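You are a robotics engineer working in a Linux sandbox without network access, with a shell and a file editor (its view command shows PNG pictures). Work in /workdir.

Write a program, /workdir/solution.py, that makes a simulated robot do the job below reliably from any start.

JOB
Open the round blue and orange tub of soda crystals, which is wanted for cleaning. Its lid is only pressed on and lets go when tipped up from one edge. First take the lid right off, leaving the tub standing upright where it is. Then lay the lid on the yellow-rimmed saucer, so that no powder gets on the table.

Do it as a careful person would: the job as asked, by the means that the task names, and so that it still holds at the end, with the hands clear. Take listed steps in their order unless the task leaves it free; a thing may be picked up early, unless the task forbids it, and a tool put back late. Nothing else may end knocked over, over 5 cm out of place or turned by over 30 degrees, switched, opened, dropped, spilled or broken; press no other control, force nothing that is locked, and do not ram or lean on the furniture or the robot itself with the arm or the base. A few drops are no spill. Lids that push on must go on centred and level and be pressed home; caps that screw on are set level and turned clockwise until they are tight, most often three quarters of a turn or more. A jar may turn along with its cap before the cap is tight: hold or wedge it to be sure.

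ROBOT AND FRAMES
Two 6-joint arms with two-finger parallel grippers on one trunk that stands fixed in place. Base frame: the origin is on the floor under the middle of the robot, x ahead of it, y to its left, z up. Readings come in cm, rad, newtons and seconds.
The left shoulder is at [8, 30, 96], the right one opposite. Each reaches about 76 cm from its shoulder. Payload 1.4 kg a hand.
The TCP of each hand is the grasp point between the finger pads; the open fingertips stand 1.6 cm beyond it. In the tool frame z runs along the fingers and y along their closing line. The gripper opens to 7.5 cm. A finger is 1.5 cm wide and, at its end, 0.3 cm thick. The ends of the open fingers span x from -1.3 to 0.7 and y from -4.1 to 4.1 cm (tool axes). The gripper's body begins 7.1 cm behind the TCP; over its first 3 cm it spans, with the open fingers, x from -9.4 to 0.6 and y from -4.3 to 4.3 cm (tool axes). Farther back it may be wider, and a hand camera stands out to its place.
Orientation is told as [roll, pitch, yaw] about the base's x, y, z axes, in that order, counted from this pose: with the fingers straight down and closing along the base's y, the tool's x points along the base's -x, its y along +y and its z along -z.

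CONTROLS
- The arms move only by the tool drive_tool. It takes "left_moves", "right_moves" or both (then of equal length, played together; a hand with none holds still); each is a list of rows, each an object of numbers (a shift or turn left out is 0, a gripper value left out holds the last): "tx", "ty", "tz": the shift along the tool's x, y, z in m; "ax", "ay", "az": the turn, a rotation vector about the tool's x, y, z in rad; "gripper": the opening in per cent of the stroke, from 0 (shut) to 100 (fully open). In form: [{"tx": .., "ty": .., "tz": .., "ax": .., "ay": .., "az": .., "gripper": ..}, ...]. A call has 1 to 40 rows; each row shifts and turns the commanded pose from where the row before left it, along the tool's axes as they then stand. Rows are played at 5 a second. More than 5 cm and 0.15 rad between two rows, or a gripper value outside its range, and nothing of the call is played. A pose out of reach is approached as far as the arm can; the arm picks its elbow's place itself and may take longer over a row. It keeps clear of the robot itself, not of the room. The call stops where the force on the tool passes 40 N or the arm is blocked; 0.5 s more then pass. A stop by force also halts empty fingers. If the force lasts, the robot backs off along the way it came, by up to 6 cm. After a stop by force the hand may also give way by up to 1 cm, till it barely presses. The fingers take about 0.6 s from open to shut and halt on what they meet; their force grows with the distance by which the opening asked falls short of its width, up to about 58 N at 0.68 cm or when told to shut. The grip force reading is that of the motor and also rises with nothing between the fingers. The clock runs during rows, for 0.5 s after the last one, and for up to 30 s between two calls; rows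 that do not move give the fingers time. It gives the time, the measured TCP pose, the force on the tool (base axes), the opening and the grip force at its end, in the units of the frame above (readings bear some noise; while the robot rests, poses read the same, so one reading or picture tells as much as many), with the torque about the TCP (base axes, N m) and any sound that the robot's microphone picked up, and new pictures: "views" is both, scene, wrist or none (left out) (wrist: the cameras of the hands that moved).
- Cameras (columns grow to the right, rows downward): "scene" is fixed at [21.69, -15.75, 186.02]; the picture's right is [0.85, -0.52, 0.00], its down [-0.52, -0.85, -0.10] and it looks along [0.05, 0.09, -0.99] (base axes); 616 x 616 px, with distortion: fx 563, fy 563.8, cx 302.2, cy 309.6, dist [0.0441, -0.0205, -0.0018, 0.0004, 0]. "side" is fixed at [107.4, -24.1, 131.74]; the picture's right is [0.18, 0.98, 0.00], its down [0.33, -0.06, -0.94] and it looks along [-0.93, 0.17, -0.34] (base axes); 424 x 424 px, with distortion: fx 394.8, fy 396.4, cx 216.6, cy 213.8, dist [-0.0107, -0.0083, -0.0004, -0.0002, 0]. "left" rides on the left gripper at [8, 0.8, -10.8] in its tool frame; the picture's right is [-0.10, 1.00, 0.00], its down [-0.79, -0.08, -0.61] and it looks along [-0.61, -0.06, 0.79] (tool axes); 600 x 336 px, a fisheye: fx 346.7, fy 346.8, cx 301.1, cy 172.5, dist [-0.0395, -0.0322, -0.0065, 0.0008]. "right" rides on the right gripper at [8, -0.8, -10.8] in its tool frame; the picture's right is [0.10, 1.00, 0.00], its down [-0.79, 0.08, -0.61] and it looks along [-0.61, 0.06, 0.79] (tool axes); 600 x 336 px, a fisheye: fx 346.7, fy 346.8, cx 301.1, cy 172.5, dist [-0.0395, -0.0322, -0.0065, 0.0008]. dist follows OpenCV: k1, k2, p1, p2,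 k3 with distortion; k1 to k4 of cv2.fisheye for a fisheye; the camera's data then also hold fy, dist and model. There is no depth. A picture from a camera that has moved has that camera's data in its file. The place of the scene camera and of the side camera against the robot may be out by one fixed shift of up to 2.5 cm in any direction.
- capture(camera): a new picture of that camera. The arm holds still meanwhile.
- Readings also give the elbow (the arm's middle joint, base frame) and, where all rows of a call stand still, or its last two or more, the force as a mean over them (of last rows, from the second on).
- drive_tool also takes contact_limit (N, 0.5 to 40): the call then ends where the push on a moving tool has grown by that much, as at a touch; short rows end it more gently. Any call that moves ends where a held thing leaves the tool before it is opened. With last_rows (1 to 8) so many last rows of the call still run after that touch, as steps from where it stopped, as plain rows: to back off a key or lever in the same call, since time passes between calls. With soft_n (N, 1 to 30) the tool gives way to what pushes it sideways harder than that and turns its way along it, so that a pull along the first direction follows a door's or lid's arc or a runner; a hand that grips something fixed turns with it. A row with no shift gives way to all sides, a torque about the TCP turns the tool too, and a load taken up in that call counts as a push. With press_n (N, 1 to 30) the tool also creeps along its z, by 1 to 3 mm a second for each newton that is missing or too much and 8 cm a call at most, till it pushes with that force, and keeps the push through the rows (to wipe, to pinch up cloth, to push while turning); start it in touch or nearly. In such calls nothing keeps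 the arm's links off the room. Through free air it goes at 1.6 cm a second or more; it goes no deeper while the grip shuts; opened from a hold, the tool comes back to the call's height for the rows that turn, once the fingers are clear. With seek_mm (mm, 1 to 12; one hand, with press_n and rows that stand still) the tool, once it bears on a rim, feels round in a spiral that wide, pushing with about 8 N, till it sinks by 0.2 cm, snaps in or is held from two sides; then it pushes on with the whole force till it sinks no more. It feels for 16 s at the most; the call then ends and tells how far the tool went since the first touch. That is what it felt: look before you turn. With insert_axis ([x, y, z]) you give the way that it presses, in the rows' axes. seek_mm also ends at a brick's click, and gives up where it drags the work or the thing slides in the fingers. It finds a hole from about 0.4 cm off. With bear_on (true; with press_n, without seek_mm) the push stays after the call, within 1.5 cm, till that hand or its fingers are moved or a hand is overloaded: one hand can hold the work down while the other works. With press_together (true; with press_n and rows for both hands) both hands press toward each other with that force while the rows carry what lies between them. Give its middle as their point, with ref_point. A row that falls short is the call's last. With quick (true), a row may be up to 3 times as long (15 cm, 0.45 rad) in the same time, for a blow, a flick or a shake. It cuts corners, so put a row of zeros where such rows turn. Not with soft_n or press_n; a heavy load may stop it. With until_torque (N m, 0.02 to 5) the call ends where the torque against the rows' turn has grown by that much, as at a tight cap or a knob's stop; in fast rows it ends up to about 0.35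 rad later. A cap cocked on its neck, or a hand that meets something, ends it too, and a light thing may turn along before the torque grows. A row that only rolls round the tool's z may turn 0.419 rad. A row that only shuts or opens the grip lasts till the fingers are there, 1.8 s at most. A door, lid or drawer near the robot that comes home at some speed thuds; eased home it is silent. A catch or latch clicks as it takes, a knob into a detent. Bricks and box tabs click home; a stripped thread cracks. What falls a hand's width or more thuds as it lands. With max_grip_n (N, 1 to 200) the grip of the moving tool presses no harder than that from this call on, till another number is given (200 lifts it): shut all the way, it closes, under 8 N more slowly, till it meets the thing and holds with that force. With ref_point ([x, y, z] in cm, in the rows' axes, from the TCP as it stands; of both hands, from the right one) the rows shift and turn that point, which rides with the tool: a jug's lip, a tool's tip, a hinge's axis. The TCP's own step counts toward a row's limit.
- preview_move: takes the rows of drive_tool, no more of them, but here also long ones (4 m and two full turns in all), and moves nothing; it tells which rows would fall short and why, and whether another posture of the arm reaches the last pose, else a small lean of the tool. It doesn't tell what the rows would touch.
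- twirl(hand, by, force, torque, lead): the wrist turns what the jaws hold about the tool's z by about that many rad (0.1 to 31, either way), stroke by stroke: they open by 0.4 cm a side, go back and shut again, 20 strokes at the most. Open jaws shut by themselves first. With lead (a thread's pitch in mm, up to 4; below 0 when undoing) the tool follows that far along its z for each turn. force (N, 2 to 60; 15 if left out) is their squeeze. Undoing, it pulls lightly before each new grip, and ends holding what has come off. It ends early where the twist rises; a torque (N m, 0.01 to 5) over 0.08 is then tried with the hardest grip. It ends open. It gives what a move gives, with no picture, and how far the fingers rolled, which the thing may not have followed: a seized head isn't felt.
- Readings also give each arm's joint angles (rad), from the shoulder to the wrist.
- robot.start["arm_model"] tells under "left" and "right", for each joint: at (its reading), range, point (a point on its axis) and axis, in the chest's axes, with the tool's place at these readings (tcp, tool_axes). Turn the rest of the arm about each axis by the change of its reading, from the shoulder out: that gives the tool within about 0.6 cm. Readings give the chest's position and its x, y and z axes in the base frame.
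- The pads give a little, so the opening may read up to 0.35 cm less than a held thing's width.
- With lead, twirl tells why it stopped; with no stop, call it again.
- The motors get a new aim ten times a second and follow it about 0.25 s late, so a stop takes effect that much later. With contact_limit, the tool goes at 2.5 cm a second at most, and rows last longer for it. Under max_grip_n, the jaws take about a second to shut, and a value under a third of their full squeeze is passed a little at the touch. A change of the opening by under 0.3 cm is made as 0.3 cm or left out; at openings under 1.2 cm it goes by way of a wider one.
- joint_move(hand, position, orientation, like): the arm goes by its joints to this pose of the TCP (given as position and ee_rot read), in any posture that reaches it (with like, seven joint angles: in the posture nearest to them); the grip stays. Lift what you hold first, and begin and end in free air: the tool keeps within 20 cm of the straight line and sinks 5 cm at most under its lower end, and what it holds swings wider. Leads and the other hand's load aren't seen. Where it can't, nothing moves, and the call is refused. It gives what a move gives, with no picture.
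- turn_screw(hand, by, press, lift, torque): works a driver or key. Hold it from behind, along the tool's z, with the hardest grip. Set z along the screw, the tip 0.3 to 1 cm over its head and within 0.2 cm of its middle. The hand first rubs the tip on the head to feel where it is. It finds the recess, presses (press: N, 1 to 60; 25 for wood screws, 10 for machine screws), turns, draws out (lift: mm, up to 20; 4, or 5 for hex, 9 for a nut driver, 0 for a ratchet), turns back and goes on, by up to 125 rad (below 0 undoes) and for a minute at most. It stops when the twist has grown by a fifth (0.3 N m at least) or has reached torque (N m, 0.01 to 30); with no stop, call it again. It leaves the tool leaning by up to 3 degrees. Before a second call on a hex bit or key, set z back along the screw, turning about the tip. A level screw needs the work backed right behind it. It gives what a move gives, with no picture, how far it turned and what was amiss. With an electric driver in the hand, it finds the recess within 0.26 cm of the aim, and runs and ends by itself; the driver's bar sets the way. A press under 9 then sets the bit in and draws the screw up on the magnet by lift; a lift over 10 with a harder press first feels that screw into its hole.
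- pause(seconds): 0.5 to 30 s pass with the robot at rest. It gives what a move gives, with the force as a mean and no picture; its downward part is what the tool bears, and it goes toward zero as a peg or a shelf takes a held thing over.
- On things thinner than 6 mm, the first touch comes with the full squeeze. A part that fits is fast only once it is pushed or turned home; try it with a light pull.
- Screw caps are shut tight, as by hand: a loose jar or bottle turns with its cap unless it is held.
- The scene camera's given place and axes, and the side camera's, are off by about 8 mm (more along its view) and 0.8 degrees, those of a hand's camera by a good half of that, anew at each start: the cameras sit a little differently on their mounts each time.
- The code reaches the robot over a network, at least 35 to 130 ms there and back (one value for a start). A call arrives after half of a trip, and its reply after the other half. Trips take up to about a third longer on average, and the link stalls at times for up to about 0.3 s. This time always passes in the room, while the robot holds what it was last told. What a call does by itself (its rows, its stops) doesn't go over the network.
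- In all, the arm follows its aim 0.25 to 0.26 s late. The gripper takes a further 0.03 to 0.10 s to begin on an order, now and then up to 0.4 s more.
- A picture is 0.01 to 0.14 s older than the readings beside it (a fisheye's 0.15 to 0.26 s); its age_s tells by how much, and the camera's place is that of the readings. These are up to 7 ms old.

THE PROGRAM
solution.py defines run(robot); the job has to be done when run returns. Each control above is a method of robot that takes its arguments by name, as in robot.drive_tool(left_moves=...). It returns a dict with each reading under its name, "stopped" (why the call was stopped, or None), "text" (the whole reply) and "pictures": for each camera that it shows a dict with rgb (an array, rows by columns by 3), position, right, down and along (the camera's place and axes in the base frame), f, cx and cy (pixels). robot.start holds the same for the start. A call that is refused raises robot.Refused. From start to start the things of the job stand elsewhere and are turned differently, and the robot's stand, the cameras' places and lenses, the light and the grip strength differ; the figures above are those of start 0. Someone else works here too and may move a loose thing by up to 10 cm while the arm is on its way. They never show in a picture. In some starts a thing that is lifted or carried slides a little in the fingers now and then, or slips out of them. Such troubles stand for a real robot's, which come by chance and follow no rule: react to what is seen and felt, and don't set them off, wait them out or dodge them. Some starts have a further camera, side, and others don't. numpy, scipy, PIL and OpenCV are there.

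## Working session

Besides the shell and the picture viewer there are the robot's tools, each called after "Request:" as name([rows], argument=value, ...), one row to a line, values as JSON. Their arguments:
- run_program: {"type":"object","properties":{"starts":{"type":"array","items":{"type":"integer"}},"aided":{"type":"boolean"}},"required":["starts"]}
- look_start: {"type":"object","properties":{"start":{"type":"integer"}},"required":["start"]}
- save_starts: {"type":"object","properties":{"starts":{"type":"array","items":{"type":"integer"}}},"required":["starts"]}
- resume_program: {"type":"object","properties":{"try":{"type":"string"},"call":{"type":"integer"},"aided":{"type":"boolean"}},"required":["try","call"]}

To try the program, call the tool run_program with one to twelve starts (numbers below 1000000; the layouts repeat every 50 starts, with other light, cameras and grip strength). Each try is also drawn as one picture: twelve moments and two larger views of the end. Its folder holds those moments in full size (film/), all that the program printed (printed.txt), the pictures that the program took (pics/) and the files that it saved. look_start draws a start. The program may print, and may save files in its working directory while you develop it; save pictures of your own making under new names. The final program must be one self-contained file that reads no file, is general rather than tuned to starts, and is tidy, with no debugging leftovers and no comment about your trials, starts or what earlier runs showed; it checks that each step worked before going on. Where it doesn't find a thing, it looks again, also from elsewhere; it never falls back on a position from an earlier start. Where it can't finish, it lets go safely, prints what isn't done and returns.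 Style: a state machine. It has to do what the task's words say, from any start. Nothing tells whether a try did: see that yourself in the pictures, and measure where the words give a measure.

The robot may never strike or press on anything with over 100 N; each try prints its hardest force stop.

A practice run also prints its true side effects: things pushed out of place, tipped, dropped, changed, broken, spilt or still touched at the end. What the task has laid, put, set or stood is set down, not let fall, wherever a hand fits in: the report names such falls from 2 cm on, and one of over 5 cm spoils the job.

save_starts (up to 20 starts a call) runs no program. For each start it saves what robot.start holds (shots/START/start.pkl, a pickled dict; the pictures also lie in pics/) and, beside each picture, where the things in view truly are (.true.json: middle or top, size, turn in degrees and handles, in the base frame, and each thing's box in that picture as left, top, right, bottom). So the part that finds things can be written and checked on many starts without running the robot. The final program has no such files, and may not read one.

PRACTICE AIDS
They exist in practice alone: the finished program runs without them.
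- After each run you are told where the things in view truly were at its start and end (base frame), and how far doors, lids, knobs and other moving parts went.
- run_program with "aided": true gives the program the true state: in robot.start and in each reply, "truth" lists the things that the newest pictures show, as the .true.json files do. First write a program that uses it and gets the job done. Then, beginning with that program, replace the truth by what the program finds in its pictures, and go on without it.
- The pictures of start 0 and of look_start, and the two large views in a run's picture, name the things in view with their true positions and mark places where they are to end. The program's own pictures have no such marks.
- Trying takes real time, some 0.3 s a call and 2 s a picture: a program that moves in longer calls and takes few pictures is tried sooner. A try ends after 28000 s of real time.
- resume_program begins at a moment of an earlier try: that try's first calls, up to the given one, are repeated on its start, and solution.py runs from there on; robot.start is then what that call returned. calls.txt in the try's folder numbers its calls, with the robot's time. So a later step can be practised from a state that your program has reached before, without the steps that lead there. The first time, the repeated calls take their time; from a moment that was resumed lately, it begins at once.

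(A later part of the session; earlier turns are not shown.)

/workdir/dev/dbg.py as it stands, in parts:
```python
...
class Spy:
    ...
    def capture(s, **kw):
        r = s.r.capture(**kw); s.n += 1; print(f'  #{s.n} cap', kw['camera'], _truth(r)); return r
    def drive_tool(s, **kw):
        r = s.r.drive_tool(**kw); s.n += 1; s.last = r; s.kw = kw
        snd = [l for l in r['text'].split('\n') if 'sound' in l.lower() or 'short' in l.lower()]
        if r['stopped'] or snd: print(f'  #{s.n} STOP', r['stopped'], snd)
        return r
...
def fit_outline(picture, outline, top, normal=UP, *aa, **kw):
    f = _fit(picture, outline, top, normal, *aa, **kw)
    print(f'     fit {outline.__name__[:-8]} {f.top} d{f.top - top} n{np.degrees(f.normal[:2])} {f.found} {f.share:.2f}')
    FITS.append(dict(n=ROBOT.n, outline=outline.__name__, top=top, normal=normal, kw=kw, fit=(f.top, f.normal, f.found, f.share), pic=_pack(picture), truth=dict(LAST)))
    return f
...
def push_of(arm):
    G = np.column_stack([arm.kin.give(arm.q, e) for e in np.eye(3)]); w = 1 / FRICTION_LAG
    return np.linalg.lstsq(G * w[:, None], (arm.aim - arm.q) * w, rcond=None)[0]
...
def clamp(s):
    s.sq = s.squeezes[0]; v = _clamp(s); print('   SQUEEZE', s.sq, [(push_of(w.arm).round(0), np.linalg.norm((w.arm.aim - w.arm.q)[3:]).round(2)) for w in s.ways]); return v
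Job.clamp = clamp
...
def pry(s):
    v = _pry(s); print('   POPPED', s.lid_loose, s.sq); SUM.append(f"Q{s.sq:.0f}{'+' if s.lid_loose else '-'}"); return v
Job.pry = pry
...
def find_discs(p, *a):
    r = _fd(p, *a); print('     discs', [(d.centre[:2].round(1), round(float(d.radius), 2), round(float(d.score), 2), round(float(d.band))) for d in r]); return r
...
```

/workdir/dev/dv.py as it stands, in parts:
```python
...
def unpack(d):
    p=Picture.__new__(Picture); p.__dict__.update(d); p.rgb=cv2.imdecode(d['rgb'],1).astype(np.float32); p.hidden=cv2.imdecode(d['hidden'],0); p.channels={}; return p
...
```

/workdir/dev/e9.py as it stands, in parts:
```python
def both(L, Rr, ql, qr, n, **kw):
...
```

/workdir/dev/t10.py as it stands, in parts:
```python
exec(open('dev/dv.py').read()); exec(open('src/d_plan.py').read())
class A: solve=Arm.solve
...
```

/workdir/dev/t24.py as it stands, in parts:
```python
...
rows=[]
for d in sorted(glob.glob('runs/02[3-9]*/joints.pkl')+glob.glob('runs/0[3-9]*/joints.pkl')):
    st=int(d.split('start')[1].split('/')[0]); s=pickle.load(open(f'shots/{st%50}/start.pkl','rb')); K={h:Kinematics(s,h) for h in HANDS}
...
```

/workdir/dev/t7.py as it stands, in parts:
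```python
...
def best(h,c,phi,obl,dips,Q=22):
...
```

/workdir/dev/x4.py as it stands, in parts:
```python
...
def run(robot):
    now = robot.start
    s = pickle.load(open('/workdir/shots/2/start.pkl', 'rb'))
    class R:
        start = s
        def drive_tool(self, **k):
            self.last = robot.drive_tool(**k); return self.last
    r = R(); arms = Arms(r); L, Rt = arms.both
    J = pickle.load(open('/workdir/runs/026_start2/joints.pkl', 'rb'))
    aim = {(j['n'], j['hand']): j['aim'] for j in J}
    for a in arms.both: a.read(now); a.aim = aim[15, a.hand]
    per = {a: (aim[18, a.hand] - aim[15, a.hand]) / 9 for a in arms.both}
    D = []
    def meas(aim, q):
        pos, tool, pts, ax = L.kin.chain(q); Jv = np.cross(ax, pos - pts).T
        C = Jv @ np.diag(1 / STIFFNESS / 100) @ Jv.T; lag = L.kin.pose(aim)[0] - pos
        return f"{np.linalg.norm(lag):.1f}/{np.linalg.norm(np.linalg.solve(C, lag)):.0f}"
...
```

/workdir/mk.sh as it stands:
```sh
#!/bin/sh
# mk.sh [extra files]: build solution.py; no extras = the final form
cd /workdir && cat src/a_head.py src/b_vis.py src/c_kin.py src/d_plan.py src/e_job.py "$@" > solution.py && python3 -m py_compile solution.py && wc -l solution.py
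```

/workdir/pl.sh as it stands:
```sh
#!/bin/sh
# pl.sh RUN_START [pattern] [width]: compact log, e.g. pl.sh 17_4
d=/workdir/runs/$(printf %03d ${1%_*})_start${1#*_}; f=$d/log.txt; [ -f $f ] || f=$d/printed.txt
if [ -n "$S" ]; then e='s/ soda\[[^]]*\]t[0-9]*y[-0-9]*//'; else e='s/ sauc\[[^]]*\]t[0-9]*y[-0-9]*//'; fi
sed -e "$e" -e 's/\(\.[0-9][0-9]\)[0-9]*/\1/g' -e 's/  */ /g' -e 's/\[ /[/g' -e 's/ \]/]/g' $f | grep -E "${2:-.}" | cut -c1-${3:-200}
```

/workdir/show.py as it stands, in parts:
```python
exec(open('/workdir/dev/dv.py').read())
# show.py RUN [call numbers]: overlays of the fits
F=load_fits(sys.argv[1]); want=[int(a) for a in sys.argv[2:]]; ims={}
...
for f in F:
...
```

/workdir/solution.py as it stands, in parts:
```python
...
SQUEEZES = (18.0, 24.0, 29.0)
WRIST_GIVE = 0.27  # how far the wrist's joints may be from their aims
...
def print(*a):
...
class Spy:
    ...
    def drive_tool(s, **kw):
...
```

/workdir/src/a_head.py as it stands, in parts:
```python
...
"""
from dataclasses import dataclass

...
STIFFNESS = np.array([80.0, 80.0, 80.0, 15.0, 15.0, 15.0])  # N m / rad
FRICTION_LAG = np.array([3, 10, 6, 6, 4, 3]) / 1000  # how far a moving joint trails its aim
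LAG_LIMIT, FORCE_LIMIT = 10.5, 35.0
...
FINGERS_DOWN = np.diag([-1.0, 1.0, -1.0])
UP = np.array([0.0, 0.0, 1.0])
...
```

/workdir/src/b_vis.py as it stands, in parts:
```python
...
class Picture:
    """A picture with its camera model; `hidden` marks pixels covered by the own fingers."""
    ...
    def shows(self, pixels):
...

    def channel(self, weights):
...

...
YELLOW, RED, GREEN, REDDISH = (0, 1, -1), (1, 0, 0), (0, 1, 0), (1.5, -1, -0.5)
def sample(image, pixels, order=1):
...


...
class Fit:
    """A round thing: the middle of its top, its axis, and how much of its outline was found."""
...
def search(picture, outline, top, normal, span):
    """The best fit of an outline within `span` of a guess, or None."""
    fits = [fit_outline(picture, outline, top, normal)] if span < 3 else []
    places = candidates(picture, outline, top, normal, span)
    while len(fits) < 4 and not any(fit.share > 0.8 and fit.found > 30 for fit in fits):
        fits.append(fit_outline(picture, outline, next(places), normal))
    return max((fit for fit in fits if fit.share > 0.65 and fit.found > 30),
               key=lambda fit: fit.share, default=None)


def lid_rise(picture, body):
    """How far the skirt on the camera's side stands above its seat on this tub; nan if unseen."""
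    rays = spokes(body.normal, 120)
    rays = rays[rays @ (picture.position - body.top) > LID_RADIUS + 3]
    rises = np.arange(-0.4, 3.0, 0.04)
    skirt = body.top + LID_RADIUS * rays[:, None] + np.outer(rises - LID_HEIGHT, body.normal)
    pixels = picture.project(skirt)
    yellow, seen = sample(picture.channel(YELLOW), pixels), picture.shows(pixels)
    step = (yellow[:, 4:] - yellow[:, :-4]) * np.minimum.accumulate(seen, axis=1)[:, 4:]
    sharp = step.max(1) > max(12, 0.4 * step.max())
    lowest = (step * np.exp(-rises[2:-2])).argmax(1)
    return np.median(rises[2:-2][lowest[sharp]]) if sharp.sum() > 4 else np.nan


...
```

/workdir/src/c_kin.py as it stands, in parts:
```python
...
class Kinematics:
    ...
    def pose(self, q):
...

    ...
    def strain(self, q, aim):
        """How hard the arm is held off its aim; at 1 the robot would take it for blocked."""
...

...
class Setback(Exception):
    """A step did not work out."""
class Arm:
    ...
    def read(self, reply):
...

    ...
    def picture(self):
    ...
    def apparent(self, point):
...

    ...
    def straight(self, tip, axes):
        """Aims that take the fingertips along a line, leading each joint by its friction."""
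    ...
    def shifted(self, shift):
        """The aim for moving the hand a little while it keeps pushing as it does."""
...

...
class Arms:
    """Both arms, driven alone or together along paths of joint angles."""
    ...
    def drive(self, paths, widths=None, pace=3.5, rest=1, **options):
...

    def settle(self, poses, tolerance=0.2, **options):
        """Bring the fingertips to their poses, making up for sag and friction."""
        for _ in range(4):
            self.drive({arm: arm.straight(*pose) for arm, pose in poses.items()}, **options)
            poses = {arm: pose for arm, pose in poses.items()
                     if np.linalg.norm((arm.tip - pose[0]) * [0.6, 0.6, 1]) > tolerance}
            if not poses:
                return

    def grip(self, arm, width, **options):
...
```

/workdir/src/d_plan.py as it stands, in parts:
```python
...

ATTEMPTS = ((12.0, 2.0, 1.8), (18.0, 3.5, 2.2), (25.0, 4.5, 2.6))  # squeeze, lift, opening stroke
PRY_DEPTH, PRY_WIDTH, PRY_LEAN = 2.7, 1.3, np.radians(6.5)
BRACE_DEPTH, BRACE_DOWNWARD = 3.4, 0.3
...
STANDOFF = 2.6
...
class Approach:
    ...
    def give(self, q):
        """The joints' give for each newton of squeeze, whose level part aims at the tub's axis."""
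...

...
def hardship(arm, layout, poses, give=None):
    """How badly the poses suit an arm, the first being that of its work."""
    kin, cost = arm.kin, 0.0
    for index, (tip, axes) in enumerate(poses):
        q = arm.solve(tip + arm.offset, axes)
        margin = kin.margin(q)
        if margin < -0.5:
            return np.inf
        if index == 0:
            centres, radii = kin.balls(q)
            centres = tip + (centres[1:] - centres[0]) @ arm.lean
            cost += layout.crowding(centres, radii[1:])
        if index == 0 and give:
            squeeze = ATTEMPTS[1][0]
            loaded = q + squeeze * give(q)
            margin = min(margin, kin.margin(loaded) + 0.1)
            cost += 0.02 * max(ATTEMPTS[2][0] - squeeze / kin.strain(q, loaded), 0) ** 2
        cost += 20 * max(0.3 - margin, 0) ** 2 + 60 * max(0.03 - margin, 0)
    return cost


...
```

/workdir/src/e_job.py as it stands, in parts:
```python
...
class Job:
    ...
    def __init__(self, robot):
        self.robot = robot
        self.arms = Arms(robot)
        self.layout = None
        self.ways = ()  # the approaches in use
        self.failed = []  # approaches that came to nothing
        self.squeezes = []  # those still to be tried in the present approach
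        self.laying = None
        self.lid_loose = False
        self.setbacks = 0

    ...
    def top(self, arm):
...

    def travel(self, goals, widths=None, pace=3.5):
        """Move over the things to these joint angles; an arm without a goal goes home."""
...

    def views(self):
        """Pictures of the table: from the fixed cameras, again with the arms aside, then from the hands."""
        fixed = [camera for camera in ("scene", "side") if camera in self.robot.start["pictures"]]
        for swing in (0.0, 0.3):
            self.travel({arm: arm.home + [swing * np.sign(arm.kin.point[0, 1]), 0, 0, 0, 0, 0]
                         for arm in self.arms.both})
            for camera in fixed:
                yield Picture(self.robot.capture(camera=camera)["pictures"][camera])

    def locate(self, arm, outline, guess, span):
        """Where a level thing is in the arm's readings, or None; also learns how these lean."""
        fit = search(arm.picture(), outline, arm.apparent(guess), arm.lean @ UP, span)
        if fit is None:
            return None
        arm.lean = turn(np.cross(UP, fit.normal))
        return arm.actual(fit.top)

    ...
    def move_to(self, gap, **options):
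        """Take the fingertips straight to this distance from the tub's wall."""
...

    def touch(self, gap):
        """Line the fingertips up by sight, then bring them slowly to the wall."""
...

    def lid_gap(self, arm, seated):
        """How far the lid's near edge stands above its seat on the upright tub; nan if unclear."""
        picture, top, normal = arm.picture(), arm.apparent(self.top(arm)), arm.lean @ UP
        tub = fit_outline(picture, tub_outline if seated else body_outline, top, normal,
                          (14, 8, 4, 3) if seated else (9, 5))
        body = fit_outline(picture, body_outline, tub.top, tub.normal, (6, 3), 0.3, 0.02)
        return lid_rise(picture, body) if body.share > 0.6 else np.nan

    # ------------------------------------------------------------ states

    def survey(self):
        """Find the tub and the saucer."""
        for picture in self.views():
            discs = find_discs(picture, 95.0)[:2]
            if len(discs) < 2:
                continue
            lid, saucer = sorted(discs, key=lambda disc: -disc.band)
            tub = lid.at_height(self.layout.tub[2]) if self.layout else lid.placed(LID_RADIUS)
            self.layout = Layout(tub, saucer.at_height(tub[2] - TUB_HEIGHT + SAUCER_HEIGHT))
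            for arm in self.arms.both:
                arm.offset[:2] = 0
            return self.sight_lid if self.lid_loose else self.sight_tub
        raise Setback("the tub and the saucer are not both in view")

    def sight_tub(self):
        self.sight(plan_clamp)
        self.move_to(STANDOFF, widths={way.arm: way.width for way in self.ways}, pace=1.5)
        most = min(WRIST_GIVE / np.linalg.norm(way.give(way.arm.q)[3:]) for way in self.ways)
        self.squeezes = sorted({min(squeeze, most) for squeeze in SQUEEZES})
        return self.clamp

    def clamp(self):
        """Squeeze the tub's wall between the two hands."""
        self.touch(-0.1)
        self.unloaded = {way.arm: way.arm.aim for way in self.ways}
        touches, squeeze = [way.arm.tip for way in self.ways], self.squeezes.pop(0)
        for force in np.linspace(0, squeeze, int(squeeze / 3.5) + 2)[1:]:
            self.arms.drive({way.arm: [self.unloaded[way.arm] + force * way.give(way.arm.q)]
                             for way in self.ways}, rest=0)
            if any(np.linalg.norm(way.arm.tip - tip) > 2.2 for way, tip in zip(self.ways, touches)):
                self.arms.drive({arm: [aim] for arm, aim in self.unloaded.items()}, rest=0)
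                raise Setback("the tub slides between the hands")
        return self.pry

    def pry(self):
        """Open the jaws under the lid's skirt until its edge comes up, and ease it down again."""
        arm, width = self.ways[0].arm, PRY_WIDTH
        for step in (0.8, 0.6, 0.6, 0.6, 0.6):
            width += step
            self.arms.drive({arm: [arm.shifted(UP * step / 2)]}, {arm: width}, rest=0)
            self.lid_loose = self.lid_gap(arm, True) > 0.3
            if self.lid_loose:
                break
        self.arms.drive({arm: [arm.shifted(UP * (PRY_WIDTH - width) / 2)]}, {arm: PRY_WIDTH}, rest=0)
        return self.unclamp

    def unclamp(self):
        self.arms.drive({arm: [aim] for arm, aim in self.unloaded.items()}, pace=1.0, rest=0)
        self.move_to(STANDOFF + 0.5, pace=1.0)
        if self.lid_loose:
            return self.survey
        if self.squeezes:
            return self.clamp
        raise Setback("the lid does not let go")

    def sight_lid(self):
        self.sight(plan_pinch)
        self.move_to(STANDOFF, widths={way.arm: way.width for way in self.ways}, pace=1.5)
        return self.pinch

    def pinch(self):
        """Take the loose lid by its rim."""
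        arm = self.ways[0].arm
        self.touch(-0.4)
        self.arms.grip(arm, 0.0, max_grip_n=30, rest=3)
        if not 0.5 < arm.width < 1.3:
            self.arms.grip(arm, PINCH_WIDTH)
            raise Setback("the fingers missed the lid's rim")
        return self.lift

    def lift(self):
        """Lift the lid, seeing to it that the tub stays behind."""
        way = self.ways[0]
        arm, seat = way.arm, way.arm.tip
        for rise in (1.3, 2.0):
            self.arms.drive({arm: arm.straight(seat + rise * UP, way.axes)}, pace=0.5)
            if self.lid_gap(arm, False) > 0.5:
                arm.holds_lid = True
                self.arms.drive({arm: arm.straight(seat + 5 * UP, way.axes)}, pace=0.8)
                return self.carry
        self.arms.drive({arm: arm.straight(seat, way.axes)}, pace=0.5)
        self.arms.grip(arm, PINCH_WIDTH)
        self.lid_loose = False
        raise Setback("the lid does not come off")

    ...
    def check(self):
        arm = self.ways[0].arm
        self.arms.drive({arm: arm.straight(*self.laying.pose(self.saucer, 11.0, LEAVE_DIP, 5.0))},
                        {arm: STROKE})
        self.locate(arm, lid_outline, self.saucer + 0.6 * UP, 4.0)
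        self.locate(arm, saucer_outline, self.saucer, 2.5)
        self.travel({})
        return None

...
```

```bash
cd /workdir; ./pl.sh 26_6 '^[a-z_]+$|STOP|Not|#[0-9]+ t' 210 | sed 's/soda\[[^]]*\]t[0-9]*y[-0-9]*//; s/ lid\[.*//' | head -90
```

```text
survey
 #1 t4 | l [33.93 29.67 107.05] e[0.13 -0.18 0.06] w7.50 F[0 0 0] m0.18 | r [33.76 -30.24 107.05] e[-0.04 -0.09 0.05] w7.50 F[6 1 4] m0.18 
sight_tub
 #3 t11 | l [59.96 22.38 106.67] e[-0.16 -0.15 0.35] w7.50 F[6 1 4] m0.27 | r [66.55 1.66 111.05] e[-0.22 -0.36 0.24] w7.50 F[-7 -2 -1] m0.42 
 #6 t16 | l [59.65 22.31 104.01] e[0.1 0.14 -0.53] w7.50 F[8 1 4] m0.51 | r [66.38 2.21 109.36] e[-0.08 -0.34 0.95] w1.27 F[-6 -2 0] m0.42 
 #9 t20 | r [70.02 5.13 95.79] e[-0.07 -0.21 0.39] w1.27 F[-7 -3 2] m0.44 | l [63.35 17.13 95.82] e[-0.03 0.01 0.83] w7.50 F[-2 1 2] m0.61 
clamp
 #11 t21 | r [69.98 5.93 96.21] e[0.05 -0.17 -1.39] w1.27 F[10 3 -3] m0.45 
 #13 t22 | r [69.96 5.85 96.57] e[-0.03 0.03 -1.6] w1.27 F[8 4 -5] m0.45 
 #15 t24 | l [63.78 16.74 95.81] e[-0.11 0.14 0.27] w7.50 F[-6 1 -2] m0.62 
 #16 t25 | r [69.7 6.68 96.55] e[-0.09 -0.32 0.55] w1.27 F[-6 -2 1] m0.46 | l [64.49 16.04 95.98] e[-0.01 0.16 0.42] w7.50 F[-6 1 -1] m0.59 
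 #17 t27 | r [69.75 7.44 96.42] e[0.08 -0.61 0.61] w1.27 F[-13 -6 3] m0.48 | l [64.87 15.61 95.96] e[-0.24 0.52 0.42] w7.50 F[-7 1 -2] m0.50 
 #18 t28 | r [69.75 7.67 96.46] e[1.42 -2.25 0.62] w1.27 F[-9 -9 2] m0.46 | l [64.91 15.47 95.86] e[0.33 2.03 0.61] w7.50 F[-5 4 1] m0.49 
 #19 t28 | r [69.64 7.84 96.49] e[2.71 -3.9 0.62] w1.27 F[-10 -12 1] m0.46 | l [64.93 15.32 95.86] e[0.9 3.5 0.88] w7.50 F[7 7 4] m0.50 
 #20 t29 | r [69.58 7.97 96.53] e[4.1 -5.53 0.63] w1.27 F[1 -10 1] m0.46 | l [64.92 15.21 95.78] e[1.52 4.97 1.08] w7.50 F[-5 9 3] m0.47 
 #21 t30 | r [69.58 8.18 96.56] e[5.61 -7.01 0.63] w1.26 F[2 -12 0] m0.46 | l [65. 15.14 95.69] e[2.24 6.47 1.22] w7.50 F[2 11 6] m0.49 
 #22 t31 | r [69.47 8.27 96.59] e[7.06 -8.56 0.62] w1.25 F[9 -12 1] m0.46 | l [64.99 15. 95.67] e[2.94 7.87 1.44] w7.50 F[-5 15 4] m0.47 
 #23 STOP None ['left hand out of reach, approached as far as the arm can: row 1 (row 1: the arm would meet the other arm; short by 0.6 cm and 0.01 rad)']
 #23 t32 | r [69.37 8.46 96.59] e[8.56 -9.94 0.6] w1.25 F[-3 -20 1] m0.46 | l [64.99 14.94 95.62] e[3.68 9.33 1.62] w7.50 F[-13 17 2] m0.47 
pry
 #24 STOP stopped in row 1 (right hand): the arm was blocked (hand on something outside); the commanded pose is now the measured one []
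 #24 t34 | r [70.2 7.8 96.84] e[-0. 0.01 0.06] w2.05 F[-1 -2 2] m0.45 
Not done: stopped in row 1 (right hand): the arm was blocked (hand on something outside); the commanded pose is now the measured one
recover
 #25 t35 | r [68.52 5.49 96.46] e[-0.44 0.62 -0.86] w2.05 F[7 3 -1] m0.46 | l [63.06 17.25 95.2] e[-0.09 -0.82 -0.79] w7.50 F[7 -1 2] m0.63 
survey
 #26 t42 | l [34.41 30.15 106.5] e[0.6 0.37 -0.5] w7.50 F[3 -1 2] m0.21 | r [35.1 -30.86 107.2] e[1.29 -0.76 0.19] w2.05 F[0 1 -1] m0.18 
sight_tub
 #28 t49 | l [60.27 22.26 104.8] e[-0.27 -0.47 -0.1] w7.50 F[-8 -2 -3] m0.34 | r [66.57 2.45 109.35] e[-0.6 0.18 0.41] w7.46 F[-9 -4 -1] m0.39 
 #31 t52 | l [61.03 22.65 104.98] e[-0.08 -0.67 0.32] w7.50 F[-5 -2 -2] m0.40 | r [65.8 3.55 107.84] e[-0.12 0.39 -0.65] w1.34 F[6 2 -1] m0.49 
 #34 t56 | r [67.93 5.66 96.44] e[-0.63 0.33 0.28] w1.34 F[-6 -2 2] m0.50 | l [65.48 17.78 95.73] e[-0.02 -0.56 0.35] w7.50 F[-7 -1 -1] m0.15 
clamp
 #36 t58 | r [68.04 6.61 96.45] e[-0.7 0.38 0.73] w1.34 F[-7 -4 2] m0.52 
 #37 t59 | r [68.29 6.42 96.56] e[-0.7 0.61 -0.14] w1.34 F[-4 -2 0] m0.52 
 #39 t60 | l [65.36 16.92 96.27] e[-0.23 -0.69 -0.82] w7.50 F[-3 0 -2] m0.13 
 #40 t61 | l [65.52 17.14 96.3] e[-0.15 -0.93 -0.69] w7.50 F[4 1 0] m0.15 
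 #41 t62 | l [65.46 17.22 96.36] e[-0.16 -0.99 -0.81] w7.50 F[-1 0 -1] m0.15 
 #42 t63 | l [65.41 17.21 96.54] e[-0.16 -1. 0.] w7.50 F[-3 0 0] m0.14 
 #44 t64 | l [65.72 17.41 96.] e[-0.14 -1.09 0.37] w7.50 F[-13 -2 -3] m0.10 
 #45 t66 | l [65.73 17.47 96.11] e[-0.18 -1.07 -0.29] w7.50 F[-5 -1 -2] m0.10 
 #46 t67 | r [68.16 7.42 96.95] e[-0.66 0.39 1.04] w1.34 F[-7 -4 2] m0.53 | l [65.92 16.64 96.17] e[-0.18 -0.46 0.56] w7.50 F[-9 1 0] m0.08 
 #47 t68 | r [68.45 7.21 96.4] e[-0.55 0.4 0.87] w1.34 F[3 1 0] m0.53 | l [66.1 16.73 96.68] e[-0.08 -0.69 0.2] w7.50 F[-11 -1 -2] m0.04 
 #48 t69 | r [68.29 7.49 96.41] e[-0.38 0.42 -0.49] w1.34 F[6 2 -1] m0.54 | l [66.26 16.73 96.38] e[-0.04 -0.8 -0.46] w7.50 F[4 0 1] m0.05 
 #49 t70 | r [68.36 7.27 96.26] e[-0.52 0.64 -0.69] w1.34 F[6 2 -1] m0.53 | l [66.18 16.77 96.53] e[-0.08 -0.8 -0.35] w7.50 F[-10 -1 -2] m0.05 
 #50 t72 | r [68.52 7.73 96.38] e[-0.41 -0.31 0.36] w1.34 F[-8 -5 2] m0.54 | l [66.6 16.36 96.3] e[0.03 0.09 0.68] w7.50 F[2 2 2] m0.01 
 #51 t73 | r [68.47 7.86 96.48] e[0.61 -1.77 0.44] w1.33 F[-2 -6 0] m0.54 | l [66.61 16.21 96.02] e[0.76 1.65 0.81] w7.50 F[-5 5 1] m0.01 
 #52 t74 | r [68.49 7.96 96.47] e[1.73 -3.22 0.42] w1.33 F[-3 -9 1] m0.55 | l [66.62 15.97 95.36] e[1.53 3.07 0.56] w7.50 F[-8 6 -2] m0.02 
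 #53 t75 | r [68.4 8.06 96.49] e[2.8 -4.64 0.43] w1.33 F[1 -8 1] m0.55 | l [66.58 15.86 95.25] e[2.29 4.62 0.81] w7.50 F[8 9 2] m0.03 
 #54 t75 | r [68.31 8.19 96.52] e[3.9 -5.98 0.45] w1.32 F[0 -11 1] m0.55 | l [66.56 15.67 94.92] e[3.13 6.04 0.82] w7.50 F[9 11 2] m0.04 
 #55 t76 | r [68.24 8.32 96.56] e[5.05 -7.28 0.49] w1.33 F[1 -13 0] m0.55 | l [66.53 15.57 94.88] e[3.99 7.51 1.12] w7.50 F[7 15 4] m0.03 
 #56 t77 | r [68.15 8.46 96.58] e[6.22 -8.53 0.52] w1.32 F[7 -14 -1] m0.56 | l [66.49 15.4 94.84] e[4.87 8.86 1.39] w7.50 F[6 19 6] m0.04 
pry
 #57 t78 | r [68.17 8.39 96.93] e[6.24 -8.61 0.45] w2.10 F[3 -16 -1] m0.56 
 #59 t80 | r [68.16 8.41 96.89] e[6.23 -8.59 0.11] w2.58 F[2 -15 -1] m0.56 
 #61 t81 | r [68.16 8.43 96.8] e[6.23 -8.56 -0.27] w3.26 F[4 -15 -4] m0.56 
 #63 t83 | r [68.16 8.43 97.06] e[6.22 -8.56 -0.31] w3.84 F[4 -16 -2] m0.56 
 #65 t85 | r [68.18 8.54 95.83] e[6.23 -8.46 -0.2] w1.33 F[-4 -19 2] m0.56 
unclamp
 #66 t88 | r [68.72 7.84 95.71] e[-0.23 -0.2 -0.3] w1.34 F[-3 -2 1] m0.56 | l [66.82 16.34 94.87] e[0.24 0.04 -0.7] w7.50 F[-2 1 -1] m0.01 
 #67 t89 | r [68.02 5.27 96.06] e[-0.47 0.67 -0.97] w1.34 F[8 3 -2] m0.50 | l [65.23 18.42 96.02] e[0.11 -0.82 -0.89] w7.50 F[6 0 1] m0.13 
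survey
 #68 t96 | l [34.34 30.14 106.6] e[0.53 0.36 -0.4] w7.50 F[2 -1 3] m0.21 | r [35.03 -30.95 107.28] e[1.21 -0.85 0.27] w1.34 F[2 1 2] m0.18 
sight_lid
 #70 t102 | r [58.22 16.03 109.31] e[-1.27 -0.2 0.59] w7.46 F[-4 -6 -1] m0.35 
 #72 t104 | r [58.35 16.13 109.56] e[-1.15 -0.28 0.8] w2.82 F[-4 -6 -1] m0.34 
 #74 t107 | r [60.58 14.35 98.7] e[-1.15 0.31 1.38] w2.82 F[0 1 2] m0.39 
pinch
 #76 t109 | r [61.47 13.81 98.55] e[-1.24 0.28 0.71] w2.82 F[-5 -5 1] m0.39 
 #77 t110 | r [61.55 13.83 98.63] e[-1.22 0.36 0.72] w2.82 F[-4 -5 1] m0.39 
 #78 t111 | r [61.55 13.84 98.63] e[-1.17 0.29 0.78] w2.82 F[-5 -4 1] m0.39 
 #79 t112 | r [61.55 13.83 98.67] e[-1.18 0.32 0.82] w2.82 F[0 0 2] m0.39 
 #80 t113 | r [62.37 13.64 98.63] e[-1.25 0.25 0.81] w2.82 F[-5 -5 1] m0.40 
 #81 t114 | r [62.41 13.65 98.59] e[-1.25 0.3 0.76] w2.82 F[-6 -5 0] m0.40 
 #82 t115 | r [62.48 13.67 98.67] e[-1.17 0.3 0.74] w2.82 F[-4 -5 1] m0.40 
 #83 t116 | r [62.49 13.72 98.64] e[-1.07 0.26 0.75] w2.82 F[-6 -6 1] m0.40 
 #84 t118 | r [63.64 13.68 98.84] e[-1.19 0.39 1.01] w2.82 F[-6 -6 1] m0.41 
 #85 t120 | r [63.65 13.77 99.03] e[-1.19 0.47 1.19] w0.08 F[-2 -2 1] m0.42 
 #86 t121 | r [63.66 13.75 99.01] e[-1.18 0.45 1.17] w2.78 F[-1 1 1] m0.42 
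Not done: the fingers missed the lid's rim
recover
 #87 t123 | r [59.78 14.16 98.9] e[-0.69 0.11 -0.72] w2.78 F[5 5 -1] m0.41 
survey
 #88 t128 | l [34.26 30.21 106.54] e[0.45 0.42 -0.45] w7.50 F[2 0 2] m0.21 | r [35.07 -31.01 107.28] e[1.26 -0.89 0.28] w2.78 F[2 1 3] m0.18 
sight_lid
 #90 t134 | r [57.58 13.35 109.3] e[-1.13 -0.14 0.44] w7.46 F[-2 -3 0] m0.46 
 #92 t136 | r [57.86 13.51 108.99] e[-1.05 -0.25 0.35] w5.47 F[-5 -5 1] m0.46 
 #94 t140 | r [60.56 12.34 98.27] e[-1.25 0.25 0.14] w2.98 F[-4 -4 1] m0.47 
pinch
 #96 t142 | r [61.64 11.85 98.76] e[-1.16 0.18 0.79] w2.98 F[-5 -4 1] m0.46 
 #97 t143 | r [61.51 12.12 98.53] e[-0.99 0.03 0.8] w2.98 F[-3 -3 1] m0.46 
```

```bash
cd /workdir; cat > dev/x6.py <<'EOF'
np.set_printoptions(precision=2, suppress=True, linewidth=200)
def run(robot):
    arms = Arms(robot); a = arms.both[1]
    def e(t): print(t, a.position - a.kin.pose(a.aim)[0], (a.q - a.aim) * 100)
    def wig():
        for d in ([0.1, 0.1, 0.1, 0.1, 0, 0], [-0.1, -0.05, -0.1, -0.1, 0, 0]):
            arms.drive({a: [a.home + d]}); arms.drive({a: [a.home]}); e('wig')
    arms.drive({a: [a.home]}); e('home'); wig()
    robot.drive_tool(right_moves=[dict(tx=0.015, ty=0.01, az=0.05)]); wig()
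    p, R = a.kin.pose(a.aim)
    r = robot.joint_move(hand='right', position=p.tolist(), orientation=Rotation.from_matrix(R @ FINGERS_DOWN).as_euler('xyz').tolist(), like=np.insert(a.aim, 2, 0).tolist())
    print(r['text'][:300]); a.read(r); e('jm'); wig()
    r = robot.drive_tool(right_moves=[dict(tx=0.015)]); print(r.keys())
EOF
cat src/a_head.py src/b_vis.py src/c_kin.py dev/x6.py > solution.py
```

```text
(no output)
```

Request:
run_program(starts=[6], aided=true)

```text
start 6: the program ran to its end; ended at 23 s after 16 calls; force stops 0; side effects: none; picture: runs/034_start6/film.png
truly, at the start (base frame, cm): soda crystals tub middle [67.5, 12.7, 94.0], turned 80.0 degrees; lid middle [67.5, 12.7, 99.2], turned 80.0 degrees; saucer middle [67.7, -16.4, 89.5], turned 178.0 degrees; patterned cushion middle [45.0, 51.8, 81.5]; backed stool seat middle [51.6, 45.3, 68.7], turned to -0.0 degrees (shut -1350.0, open 4050.0)
truly, at the end (base frame, cm): soda crystals tub middle [67.5, 12.7, 94.0], turned 80.0 degrees; lid middle [67.5, 12.7, 99.2], turned 80.0 degrees; saucer middle [67.7, -16.4, 89.5], turned 178.0 degrees; patterned cushion middle [45.0, 51.8, 81.5]; backed stool seat middle [51.6, 45.3, 68.7], turned to -0.0 degrees (shut -1350.0, open 4050.0)
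truly, parts that move: backed stool seat turns from -1350 (shut) to 4050 (open) degrees: -0 at the start, -0 to -0 on the way, -0 at the end
home [ 0.05 -0.09 -0.5 ] [-0.4   0.1   1.9  -1.5  -0.18 -0.5 ]
wig [-0.27 -0.07 -0.49] [-0.2   0.5   1.4   0.4  -0.18 -0.9 ]
wig [ 0.22 -0.25  0.49] [-0.9   0.   -1.6  -0.1  -0.18 -0.5 ]
wig [-1.69  1.07 -1.04] [ 3.3  -5.6   8.7  -1.    0.72  7.9 ]
wig [-1.28  0.81 -0.27] [ 2.8  -6.8   7.3  -2.5   1.42  7.3 ]
time_s: 16.8
left_position: [39.73, 29.67, 88.53]
left_ee_rot: [-0.009, -0.001, -0.012]
left_wrist_force: [-0.3, 0.1, 0.3]
left_torque: [0.02, 0.03, -0.05]
left_width: 7.5
left_grip_force: 0.2
left_joint angles: [0.007, 0.466, 0.0, 1.627, 1.047, 1.562, -0.005]
left_elbow: [19.91, 29.9, 119.59]
right
jm [-0.05  0.05 -0.1 ] [ 0.5  -0.6   1.1  -0.8   0.72  0.5 ]
wig [-0.1   0.14 -0.4 ] [0.7  1.2  0.2  1.   0.32 0.5 ]
wig [ 0.02 -0.02  0.2 ] [ 0.   -0.7   0.2  -0.8   0.02 -0.2 ]
dict_keys(['stopped', 'text', 'time_s', 'left_position', 'left_ee_rot', 'left_wrist_force', 'left_torque', 'left_width', 'left_grip_force', 'left_joint angles', 'left_elbow', 'right_position', 'right_ee_rot', 'right_wrist_force', 'right_torque', 'right_width', 'right_grip_force', 'right_joint angles', 'right_elbow', "right joints allow a turn about the tool's z of", 'chest position', 'chest axes', 'truth', 'pictures'])
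```

```bash
cd /workdir; ./pl.sh 26_29 . 170 | grep -A14 -m1 '^lift'; n=$(./pl.sh 26_29 . 170 | grep -A14 -m1 '^lift' | grep cap | sed 's/ #\([0-9]*\).*/\1/'); python3 show.py 26_29 $n
```

```text
lift
 #53 t84 | l [56.66 -15.35 100.48] e[-0.02 -0.04 -1.53] w0.86 F[8 -4 -3] m0.44 soda[58.0,-20.9,94.0]t0y-36 lid[57.9,-20.9,99.9]t4y-37
 #54 cap left soda[58.0,-20.9,94.0]t0y-36 lid[57.9,-20.9,100.1]t4y-37
 fit body [57.12 -20.89 101.03] d[0.13 -0.2 0.43] n[1.73 2.83] 94 1.00
 fit body [57.12 -20.89 101.03] d[0. -0.01 -0.] n[1.77 2.79] 93 0.98
 lid_gap 0.23
 #55 t86 | l [56.64 -15.42 101.77] e[0.14 0.13 -1.57] w0.86 F[1 1 -1] m0.44 soda[58.0,-20.9,94.0]t0y-36 lid[58.0,-21.0,101.2]t4y-37
 #56 cap left soda[58.0,-20.9,94.0]t0y-36 lid[58.0,-21.0,101.3]t4y-37
 fit body [56.93 -21.06 100.7] d[-0.02 -0.31 0.1] n[1.76 2.69] 100 0.96
 fit body [56.93 -21.06 100.7] d[-0. 0. 0.] n[1.75 2.71] 100 0.96
 lid_gap -0.32
 #57 t89 | l [56.59 -15.43 100.67] e[0.05 -0.01 1.5] w0.86 F[-3 2 3] m0.44 soda[58.0,-20.9,94.0]t0y-36 lid[57.9,-21.0,100.5]t4y-37
 #58 t90 | l [56.54 -15.45 101.61] e[0. -0.03 2.42] w2.74 F[-1 1 2] m0.44 soda[58.0,-20.9,94.0]t0y-36 lid[57.9,-21.1,99.7]t5y-37
Not done: the lid does not come off
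recover
```

View /workdir/v/a.png

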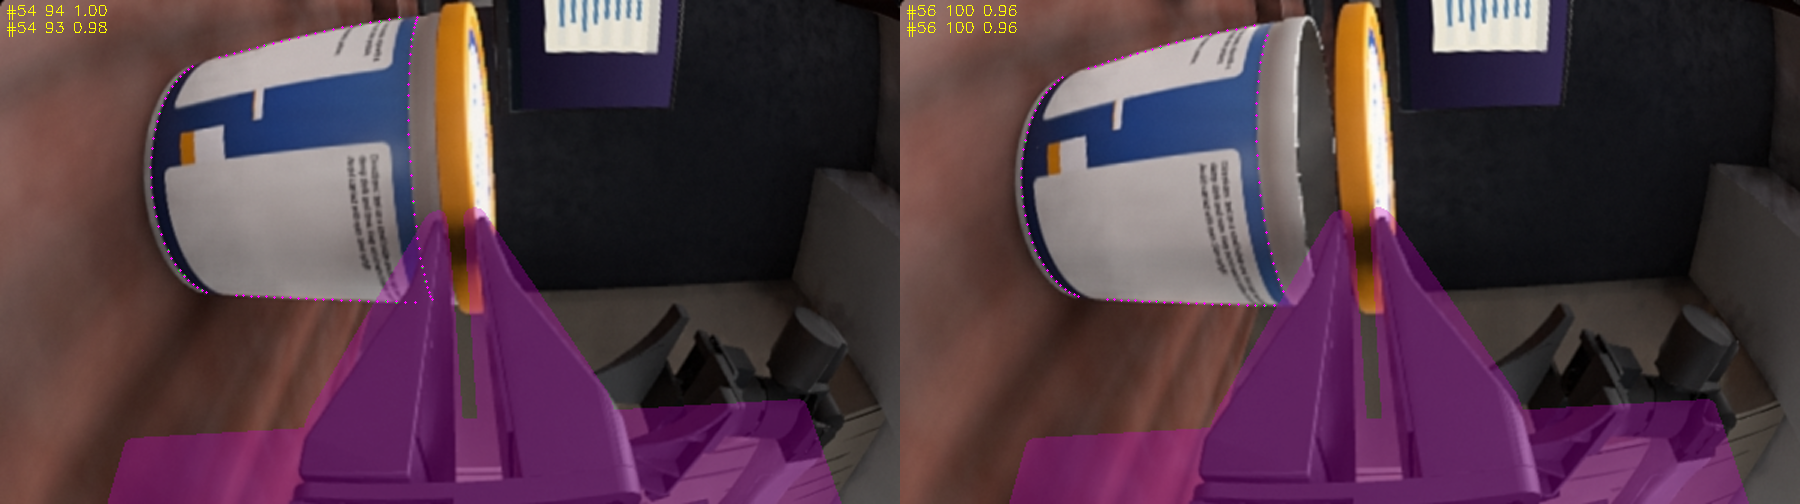

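```bash
cd /workdir; cat > dev/t25.py <<'EOF'
exec(open('dev/dv.py').read())
import collections
D=collections.defaultdict(lambda:[[[],[]] for _ in range(6)])
for d in sorted(glob.glob('runs/02[3-9]*/joints.pkl')+glob.glob('runs/0[3-9]*/joints.pkl')):
    st=int(d.split('start')[1].split('/')[0]); log=open(d.replace('joints.pkl','log.txt')).read()
    if 'STOP' in log: continue
    for j in pickle.load(open(d,'rb')):
        mv=j['q']-j['q0']; lag=j['aim']-j['q']
        if np.abs(lag).max()>0.05 or len(j['path'])<2: continue
        last=j['aim']-j['path'][max(len(j['path'])-4,0)]
        for k in range(6):
            if abs(mv[k])>0.01 and last[k]*mv[k]>0: D[st,j['hand'][0]][k][int(mv[k]>0)].append(lag[k]*np.sign(mv[k])*1000)
for key in sorted(D):
    print(key,' | '.join('/'.join(f'{np.median(v):3.0f}' if v else '  .' for v in vv) for vv in D[key]))
EOF
python3 dev/t25.py
```

```text
(0, 'l')   5/  5 |  10/  8 |   9/  5 |   6/  8 |   7/  5 |   5/  5
(0, 'r')   6/  5 |  11/ 12 |  13/  6 |   4/  6 |  10/  5 |   6/  5
(1, 'l')   5/  5 |  12/ 14 |   8/  8 |  11/  3 |   6/  8 |   3/  5
(1, 'r')   3/  3 |   9/ 10 |   3/  5 |   4/  7 |   7/  6 |   2/  5
(2, 'l')   ./  . |   5/  . |   ./  . |   ./  . |   ./  . |   ./  .
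(2, 'r')   ./  . |   ./  . |   7/  . |   ./  . |   ./  . |   ./  .
(4, 'l')   5/  4 |  11/ 10 |   9/  4 |   7/  3 |   4/  2 |   3/  3
(4, 'r')   5/  3 |   3/  9 |   8/  8 |   9/ 12 |   8/  5 |   6/  2
(5, 'l')   5/ -0 |  13/ 15 |   9/  6 |  10/  3 |   7/  6 |   4/  3
(5, 'r')   3/  3 |  15/  7 |   8/  4 |   4/  3 |  10/ 11 |   7/  5
(7, 'l')   1/  3 |  13/ 10 |   1/ 10 |  17/  2 |   6/  8 |   3/  8
(7, 'r')   2/  5 |  11/  0 |  -2/  0 |  -5/  6 |   6/  7 |   2/ -1
(9, 'l')   7/  5 |  16/  9 |   9/  7 |  10/  3 |   5/  5 |   4/  6
(9, 'r')   2/  4 |  14/  7 |   2/ 10 |   4/  0 |   8/ 12 |   3/  8
(12, 'l')   4/  5 |  15/ 11 |  10/  6 |   8/ 12 |   5/  5 |  10/  5
(12, 'r')   2/  5 |   9/ 13 |  12/  5 |   6/  8 |   9/  7 |   5/  5
(13, 'l')   3/ -1 |   ./ 14 |   7/  2 |  -3/  . |   7/  . |   ./ -0
(13, 'r')   3/  5 |  15/ 10 |   7/  4 |   5/  4 |  10/  8 |   3/  7
(15, 'l')   2/  3 |  15/ 12 |   7/  6 |  11/  . |   5/  2 |  11/  5
(15, 'r')   5/  4 |  11/ 12 |   7/  7 |  12/ 10 |  11/  3 |   6/  6
(20, 'l')   4/  3 |  16/ 11 |  12/  4 |   7/  . |   7/  6 |   3/  4
(20, 'r')   3/  5 |   ./  8 |   6/  . |   5/  7 |  13/  . |   6/  .
(21, 'l')   ./  . |  21/  . |   ./  . |   ./  . |   ./  . |   ./  .
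(21, 'r')   ./  . |   0/  . |   ./  . |   ./  . |   ./  . |   ./  .
(29, 'l')   5/  2 |   9/ 16 |   9/  3 |  14/  8 |   8/  4 |  -3/  5
(29, 'r')   5/  3 |  12/ 11 |   3/ 11 |   3/ -0 |   7/  8 |   6/  4
```

```bash
cd /workdir; cp -r src src_v1; python3 - <<'EOF'
def sub(f,*pairs):
    s=open(f).read()
    for a,b in pairs:
        assert s.count(a)==1,(f,a)
        s=s.replace(a,b)
    open(f,'w').write(s)
open('dev/ed.py','w').write('''def sub(f,*pairs):
    s=open('/workdir/'+f).read()
    for a,b in pairs:
        assert s.count(a)==1,(f,s.count(a),a)
        s=s.replace(a,b)
    open('/workdir/'+f,'w').write(s)
''')
sub('src/a_head.py',("[3, 10, 6, 6, 4, 3]","[4, 11, 7, 7, 6, 4]"))
sub('src/b_vis.py',('''    return max((fit for fit in fits if fit.share > 0.65 and fit.found > 30),
               key=lambda fit: fit.share, default=None)
''','''    best = max(fits, key=lambda fit: fit.share * (fit.found > 30))
    expected = np.linalg.norm(best.top - top) < 1.2 and best.normal @ normal > np.cos(0.06)
    return best if best.found > 30 and best.share > (0.45 if expected else 0.65) else None
'''),('''    yellow, seen = sample(picture.channel(YELLOW), pixels), picture.shows(pixels)
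    step = (yellow[:, 4:] - yellow[:, :-4]) * np.minimum.accumulate(seen, axis=1)[:, 4:]
    sharp = step.max(1) > max(12, 0.4 * step.max())
    lowest = (step * np.exp(-rises[2:-2])).argmax(1)
    return np.median(rises[2:-2][lowest[sharp]]) if sharp.sum() > 4 else np.nan
''','''    yellow = sample(picture.channel(YELLOW), pixels)
    yellow *= np.minimum.accumulate(picture.shows(pixels), axis=1)
    peak = yellow.max(1)
    strong = peak > max(25, 0.5 * peak.max())
    lowest = (yellow > 0.55 * peak[:, None]).argmax(1)
    return np.median(rises[lowest[strong]]) if strong.sum() > 4 else np.nan
'''))
sub('src/c_kin.py',('''    def settle(self''','''    def reset(self, arm):
        """Set the robot's commanded pose to the arm's aim; a stop leaves the two apart."""
        position, axes = arm.kin.pose(arm.aim)
        orientation = Rotation.from_matrix(axes @ FINGERS_DOWN).as_euler("xyz")
        try:
            arm.read(self.robot.joint_move(hand=arm.hand, position=position.tolist(),
                                           orientation=orientation.tolist(),
                                           like=np.insert(arm.aim, 2, 0).tolist()))
        except self.robot.Refused as refusal:
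            print(f"The {arm.hand} arm's aim stays uncertain: {refusal}")

    def settle(self'''))
sub('src/d_plan.py',('''            cost += 0.02 * max(ATTEMPTS[2][0] - squeeze / kin.strain(q, loaded), 0) ** 2
''','''            cost += 0.03 * max(22 - squeeze / max(kin.strain(q, loaded), 0.1), 0) ** 2
'''))
EOF
cat > dev/t26.py <<'EOF'
exec(open('dev/dv.py').read())
for d in sorted(glob.glob('runs/02[3-9]*/fits.pkl')):
    o=[]
    for f in pickle.load(open(d,'rb')):
        if f['outline']=='body_outline' and f['fit'][3]>0.6:
            T=f['truth']; g=T['lid']['centre'][2]-T['soda crystals tub']['centre'][2]-5.2
            o.append((f['n'],round(g,1),round(float(lid_rise(unpack(f['pic']),Fit(*f['fit']))),2)))
    o={n:(g,r) for n,g,r in o}.values()
    z=[r for g,r in o if g==0]
    if o: print(d[5:-9],'seated',(min(z),max(z)) if z else '',[x for x in o if x[0]!=0])
EOF
python3 dev/t26.py
```

```text
023_start0 seated (-0.0, 0.04) [(0.3, 0.32), (0.4, 0.88), (1.0, 0.88)]
023_start7 seated (0.04, 0.04) [(0.2, 0.16), (0.4, 0.52), (0.8, 0.88)]
025_start0 seated (-0.0, -0.0) [(0.5, 0.96), (1.0, 0.8)]
025_start4 seated (0.04, 0.04) [(0.6, 0.96), (1.2, 1.08)]
026_start1 seated (-0.0, -0.0) [(0.3, 0.28), (0.4, 0.72), (1.5, 1.48)]
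026_start12 seated (-0.0, -0.0) [(0.3, 0.28), (0.2, 0.32), (0.3, 0.4), (1.1, 1.16)]
026_start29 seated (-0.0, 0.04) [(0.2, 0.16), (0.4, 0.84), (0.9, 0.28), (2.1, 1.76)]
026_start5 seated (0.04, 0.04) [(0.3, 0.44), (1.0, 0.88)]
026_start6 seated (0.04, 0.04) [(0.1, 0.04), (0.4, 0.16), (0.6, 0.42), (0.2, 0.32), (1.8, 1.88)]
026_start9 seated (-0.0, -0.0) [(0.2, 0.2), (0.4, 0.58), (0.8, 0.76)]
029_start1 seated (-0.0, -0.0) [(0.3, 0.4)]
029_start13 seated (0.04, 0.04) [(0.2, 0.24), (0.4, 0.72)]
029_start15 seated (-0.0, -0.0) [(0.3, 0.44)]
029_start20 seated (0.04, 0.04) [(0.2, 0.28), (0.4, 0.72)]
029_start5 seated (-0.0, 0.04) [(0.2, 0.16), (0.4, 0.64)]
029_start9 seated (-0.0, -0.0) [(0.2, 0.32), (0.4, 0.64)]
```

```bash
cd /workdir; cat > /tmp/p.py <<'EOF'
exec(open('/workdir/dev/ed.py').read())
s=open('/workdir/src/e_job.py').read()
def between(a,b): return s[s.index(a):s.index(b)]
sub('src/e_job.py',
("        self.squeezes = []  # those still to be tried in the present approach\n",
 "        self.attempts = list(ATTEMPTS)  # those still to be made\n        self.unloaded = {}  # the aims at which the hands only just touch the tub\n        self.saucer = None  # its place in the readings of the arm that holds the lid\n"),
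(between("    def views(self)","    def locate("),'''    def park(self, swing=0.0):
        goals = {arm: arm.home + [swing * np.sign(arm.kin.point[0, 1]), 0, 0, 0, 0, 0]
                 for arm in self.arms.both}
        self.travel(goals)
        for arm in goals:
            self.arms.reset(arm)

    def views(self):
        """Pictures of the table from the fixed cameras, and again with the arms swung aside."""
        fixed = [camera for camera in ("scene", "side") if camera in self.robot.start["pictures"]]
        for swing in (0.0, 0.3):
            self.park(swing)
            for camera in fixed:
                yield Picture(self.robot.capture(camera=camera)["pictures"][camera])

'''),
(between("    def lid_gap(","    # ------------------------------------------------------------ states"),'''    def lid_gap(self, arm, top, normal):
        """How far the lid's near edge stands above its seat on the tub; nan if that is unclear."""
        picture = arm.picture()
        body = fit_outline(picture, body_outline, top, normal, (14, 8, 4, 3), 0.5, 0.04)
        return lid_rise(picture, body) if body.share > 0.5 else np.nan

'''),
('''        most = min(WRIST_GIVE / np.linalg.norm(way.give(way.arm.q)[3:]) for way in self.ways)
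        self.squeezes = sorted({min(squeeze, most) for squeeze in SQUEEZES})
''',''),
(between("    def clamp(self)","    def sight_lid("),'''    def clamp(self):
        """Squeeze the tub's wall between the two hands."""
        self.touch(-0.1)
        self.unloaded = {way.arm: way.arm.aim for way in self.ways}
        touches, squeeze = [way.arm.tip for way in self.ways], self.attempts[0].squeeze
        for force in np.linspace(0, squeeze, int(squeeze / 3) + 2)[1:]:
            aims = {way.arm: self.unloaded[way.arm] + force * way.give(way.arm.q) for way in self.ways}
            if max(arm.kin.strain(arm.q, aim) for arm, aim in aims.items()) > 1:
                break
            self.arms.drive({arm: [aim] for arm, aim in aims.items()}, rest=0)
            if any(np.linalg.norm(way.arm.tip - tip) > 2.2 for way, tip in zip(self.ways, touches)):
                self.arms.drive({arm: [aim] for arm, aim in self.unloaded.items()}, rest=0)
                raise Setback("the tub slides between the hands")
        return self.pry

    def pry(self):
        """Open the jaws under the lid's skirt so that its edge comes up, and ease it down again."""
        arm, attempt = self.ways[0].arm, self.attempts.pop(0)
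        clamped = arm.aim
        self.arms.drive({arm: [arm.shifted(0.25 * UP) + arm.kin.give(arm.q, attempt.lift * UP)]},
                        {arm: PRY_WIDTH + 0.5}, rest=0)
        tub = fit_outline(arm.picture(), tub_outline, arm.apparent(self.top(arm)), arm.lean @ UP)
        for stroke in (attempt.stroke, attempt.stroke + 0.5):
            self.arms.grip(arm, PRY_WIDTH + 0.5 + stroke, rest=0)
            self.lid_loose = self.lid_gap(arm, tub.top, tub.normal) > 0.14
            if self.lid_loose:
                break
        self.arms.drive({arm: [clamped]}, {arm: PRY_WIDTH}, rest=0)
        return self.unclamp

    def unclamp(self):
        self.arms.drive({arm: [aim] for arm, aim in self.unloaded.items()}, pace=1.0, rest=0)
        self.move_to(STANDOFF + 0.5, pace=1.0)
        if self.lid_loose:
            return self.survey
        if self.attempts:
            return self.clamp
        self.attempts = list(ATTEMPTS[1:])
        raise Setback("the lid does not let go")

'''),
("        self.touch(-0.4)\n","        self.touch(-0.3)\n        self.move_to(-0.4, pace=0.4)\n"),
('''        arm, seat = way.arm, way.arm.tip
        for rise in (1.3, 2.0):
            self.arms.drive({arm: arm.straight(seat + rise * UP, way.axes)}, pace=0.5)
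            if self.lid_gap(arm, False) > 0.5:
''','''        arm, seat = way.arm, way.arm.tip
        tub = fit_outline(arm.picture(), tub_outline, arm.apparent(self.top(arm)), arm.lean @ UP)
        for rise in (1.3, 1.8, 2.2):
            self.arms.drive({arm: arm.straight(seat + rise * UP, way.axes)}, pace=0.5)
            if self.lid_gap(arm, tub.top, tub.normal) > 0.5:
'''),
('''        self.locate(arm, saucer_outline, self.saucer, 2.5)
        self.travel({})
''','''        for picture in self.views():
            find_discs(picture, 95.0)
            break
'''),
)
sub('src/d_plan.py',("ATTEMPTS = ((12.0, 2.0, 1.8), (18.0, 3.5, 2.2), (25.0, 4.5, 2.6))  # squeeze, lift, opening stroke\n",
'''Attempt = namedtuple("Attempt", "squeeze lift stroke")
ATTEMPTS = (Attempt(12.0, 2.0, 1.8), Attempt(18.0, 3.5, 2.2), Attempt(25.0, 4.5, 2.6))
'''),("ATTEMPTS[1][0]","ATTEMPTS[1].squeeze"))
sub('src/a_head.py',("from dataclasses","from collections import namedtuple\nfrom dataclasses"))
sub('dev/dbg.py',("s.sq = s.squeezes[0];","s.sq = s.attempts[0].squeeze;"),
("np.linalg.norm((w.arm.aim - w.arm.q)[3:]).round(2)","round(float(w.arm.kin.strain(w.arm.q, w.arm.aim)), 2)"),
("    def drive_tool(s, **kw):","    def joint_move(s, **kw):\n        s.n += 1; return s.r.joint_move(**kw)\n    def drive_tool(s, **kw):"),
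("""SUM.append(f"Q{s.sq:.0f}{'+' if s.lid_loose else '-'}")""","""SUM.append(f"Q{np.linalg.norm(push_of(s.ways[0].arm)[:2]):.0f}{'+' if s.lid_loose else '-'}")"""))
EOF
python3 /tmp/p.py; ./mk.sh dev/dbg.py
```

```text
1174 solution.py
```

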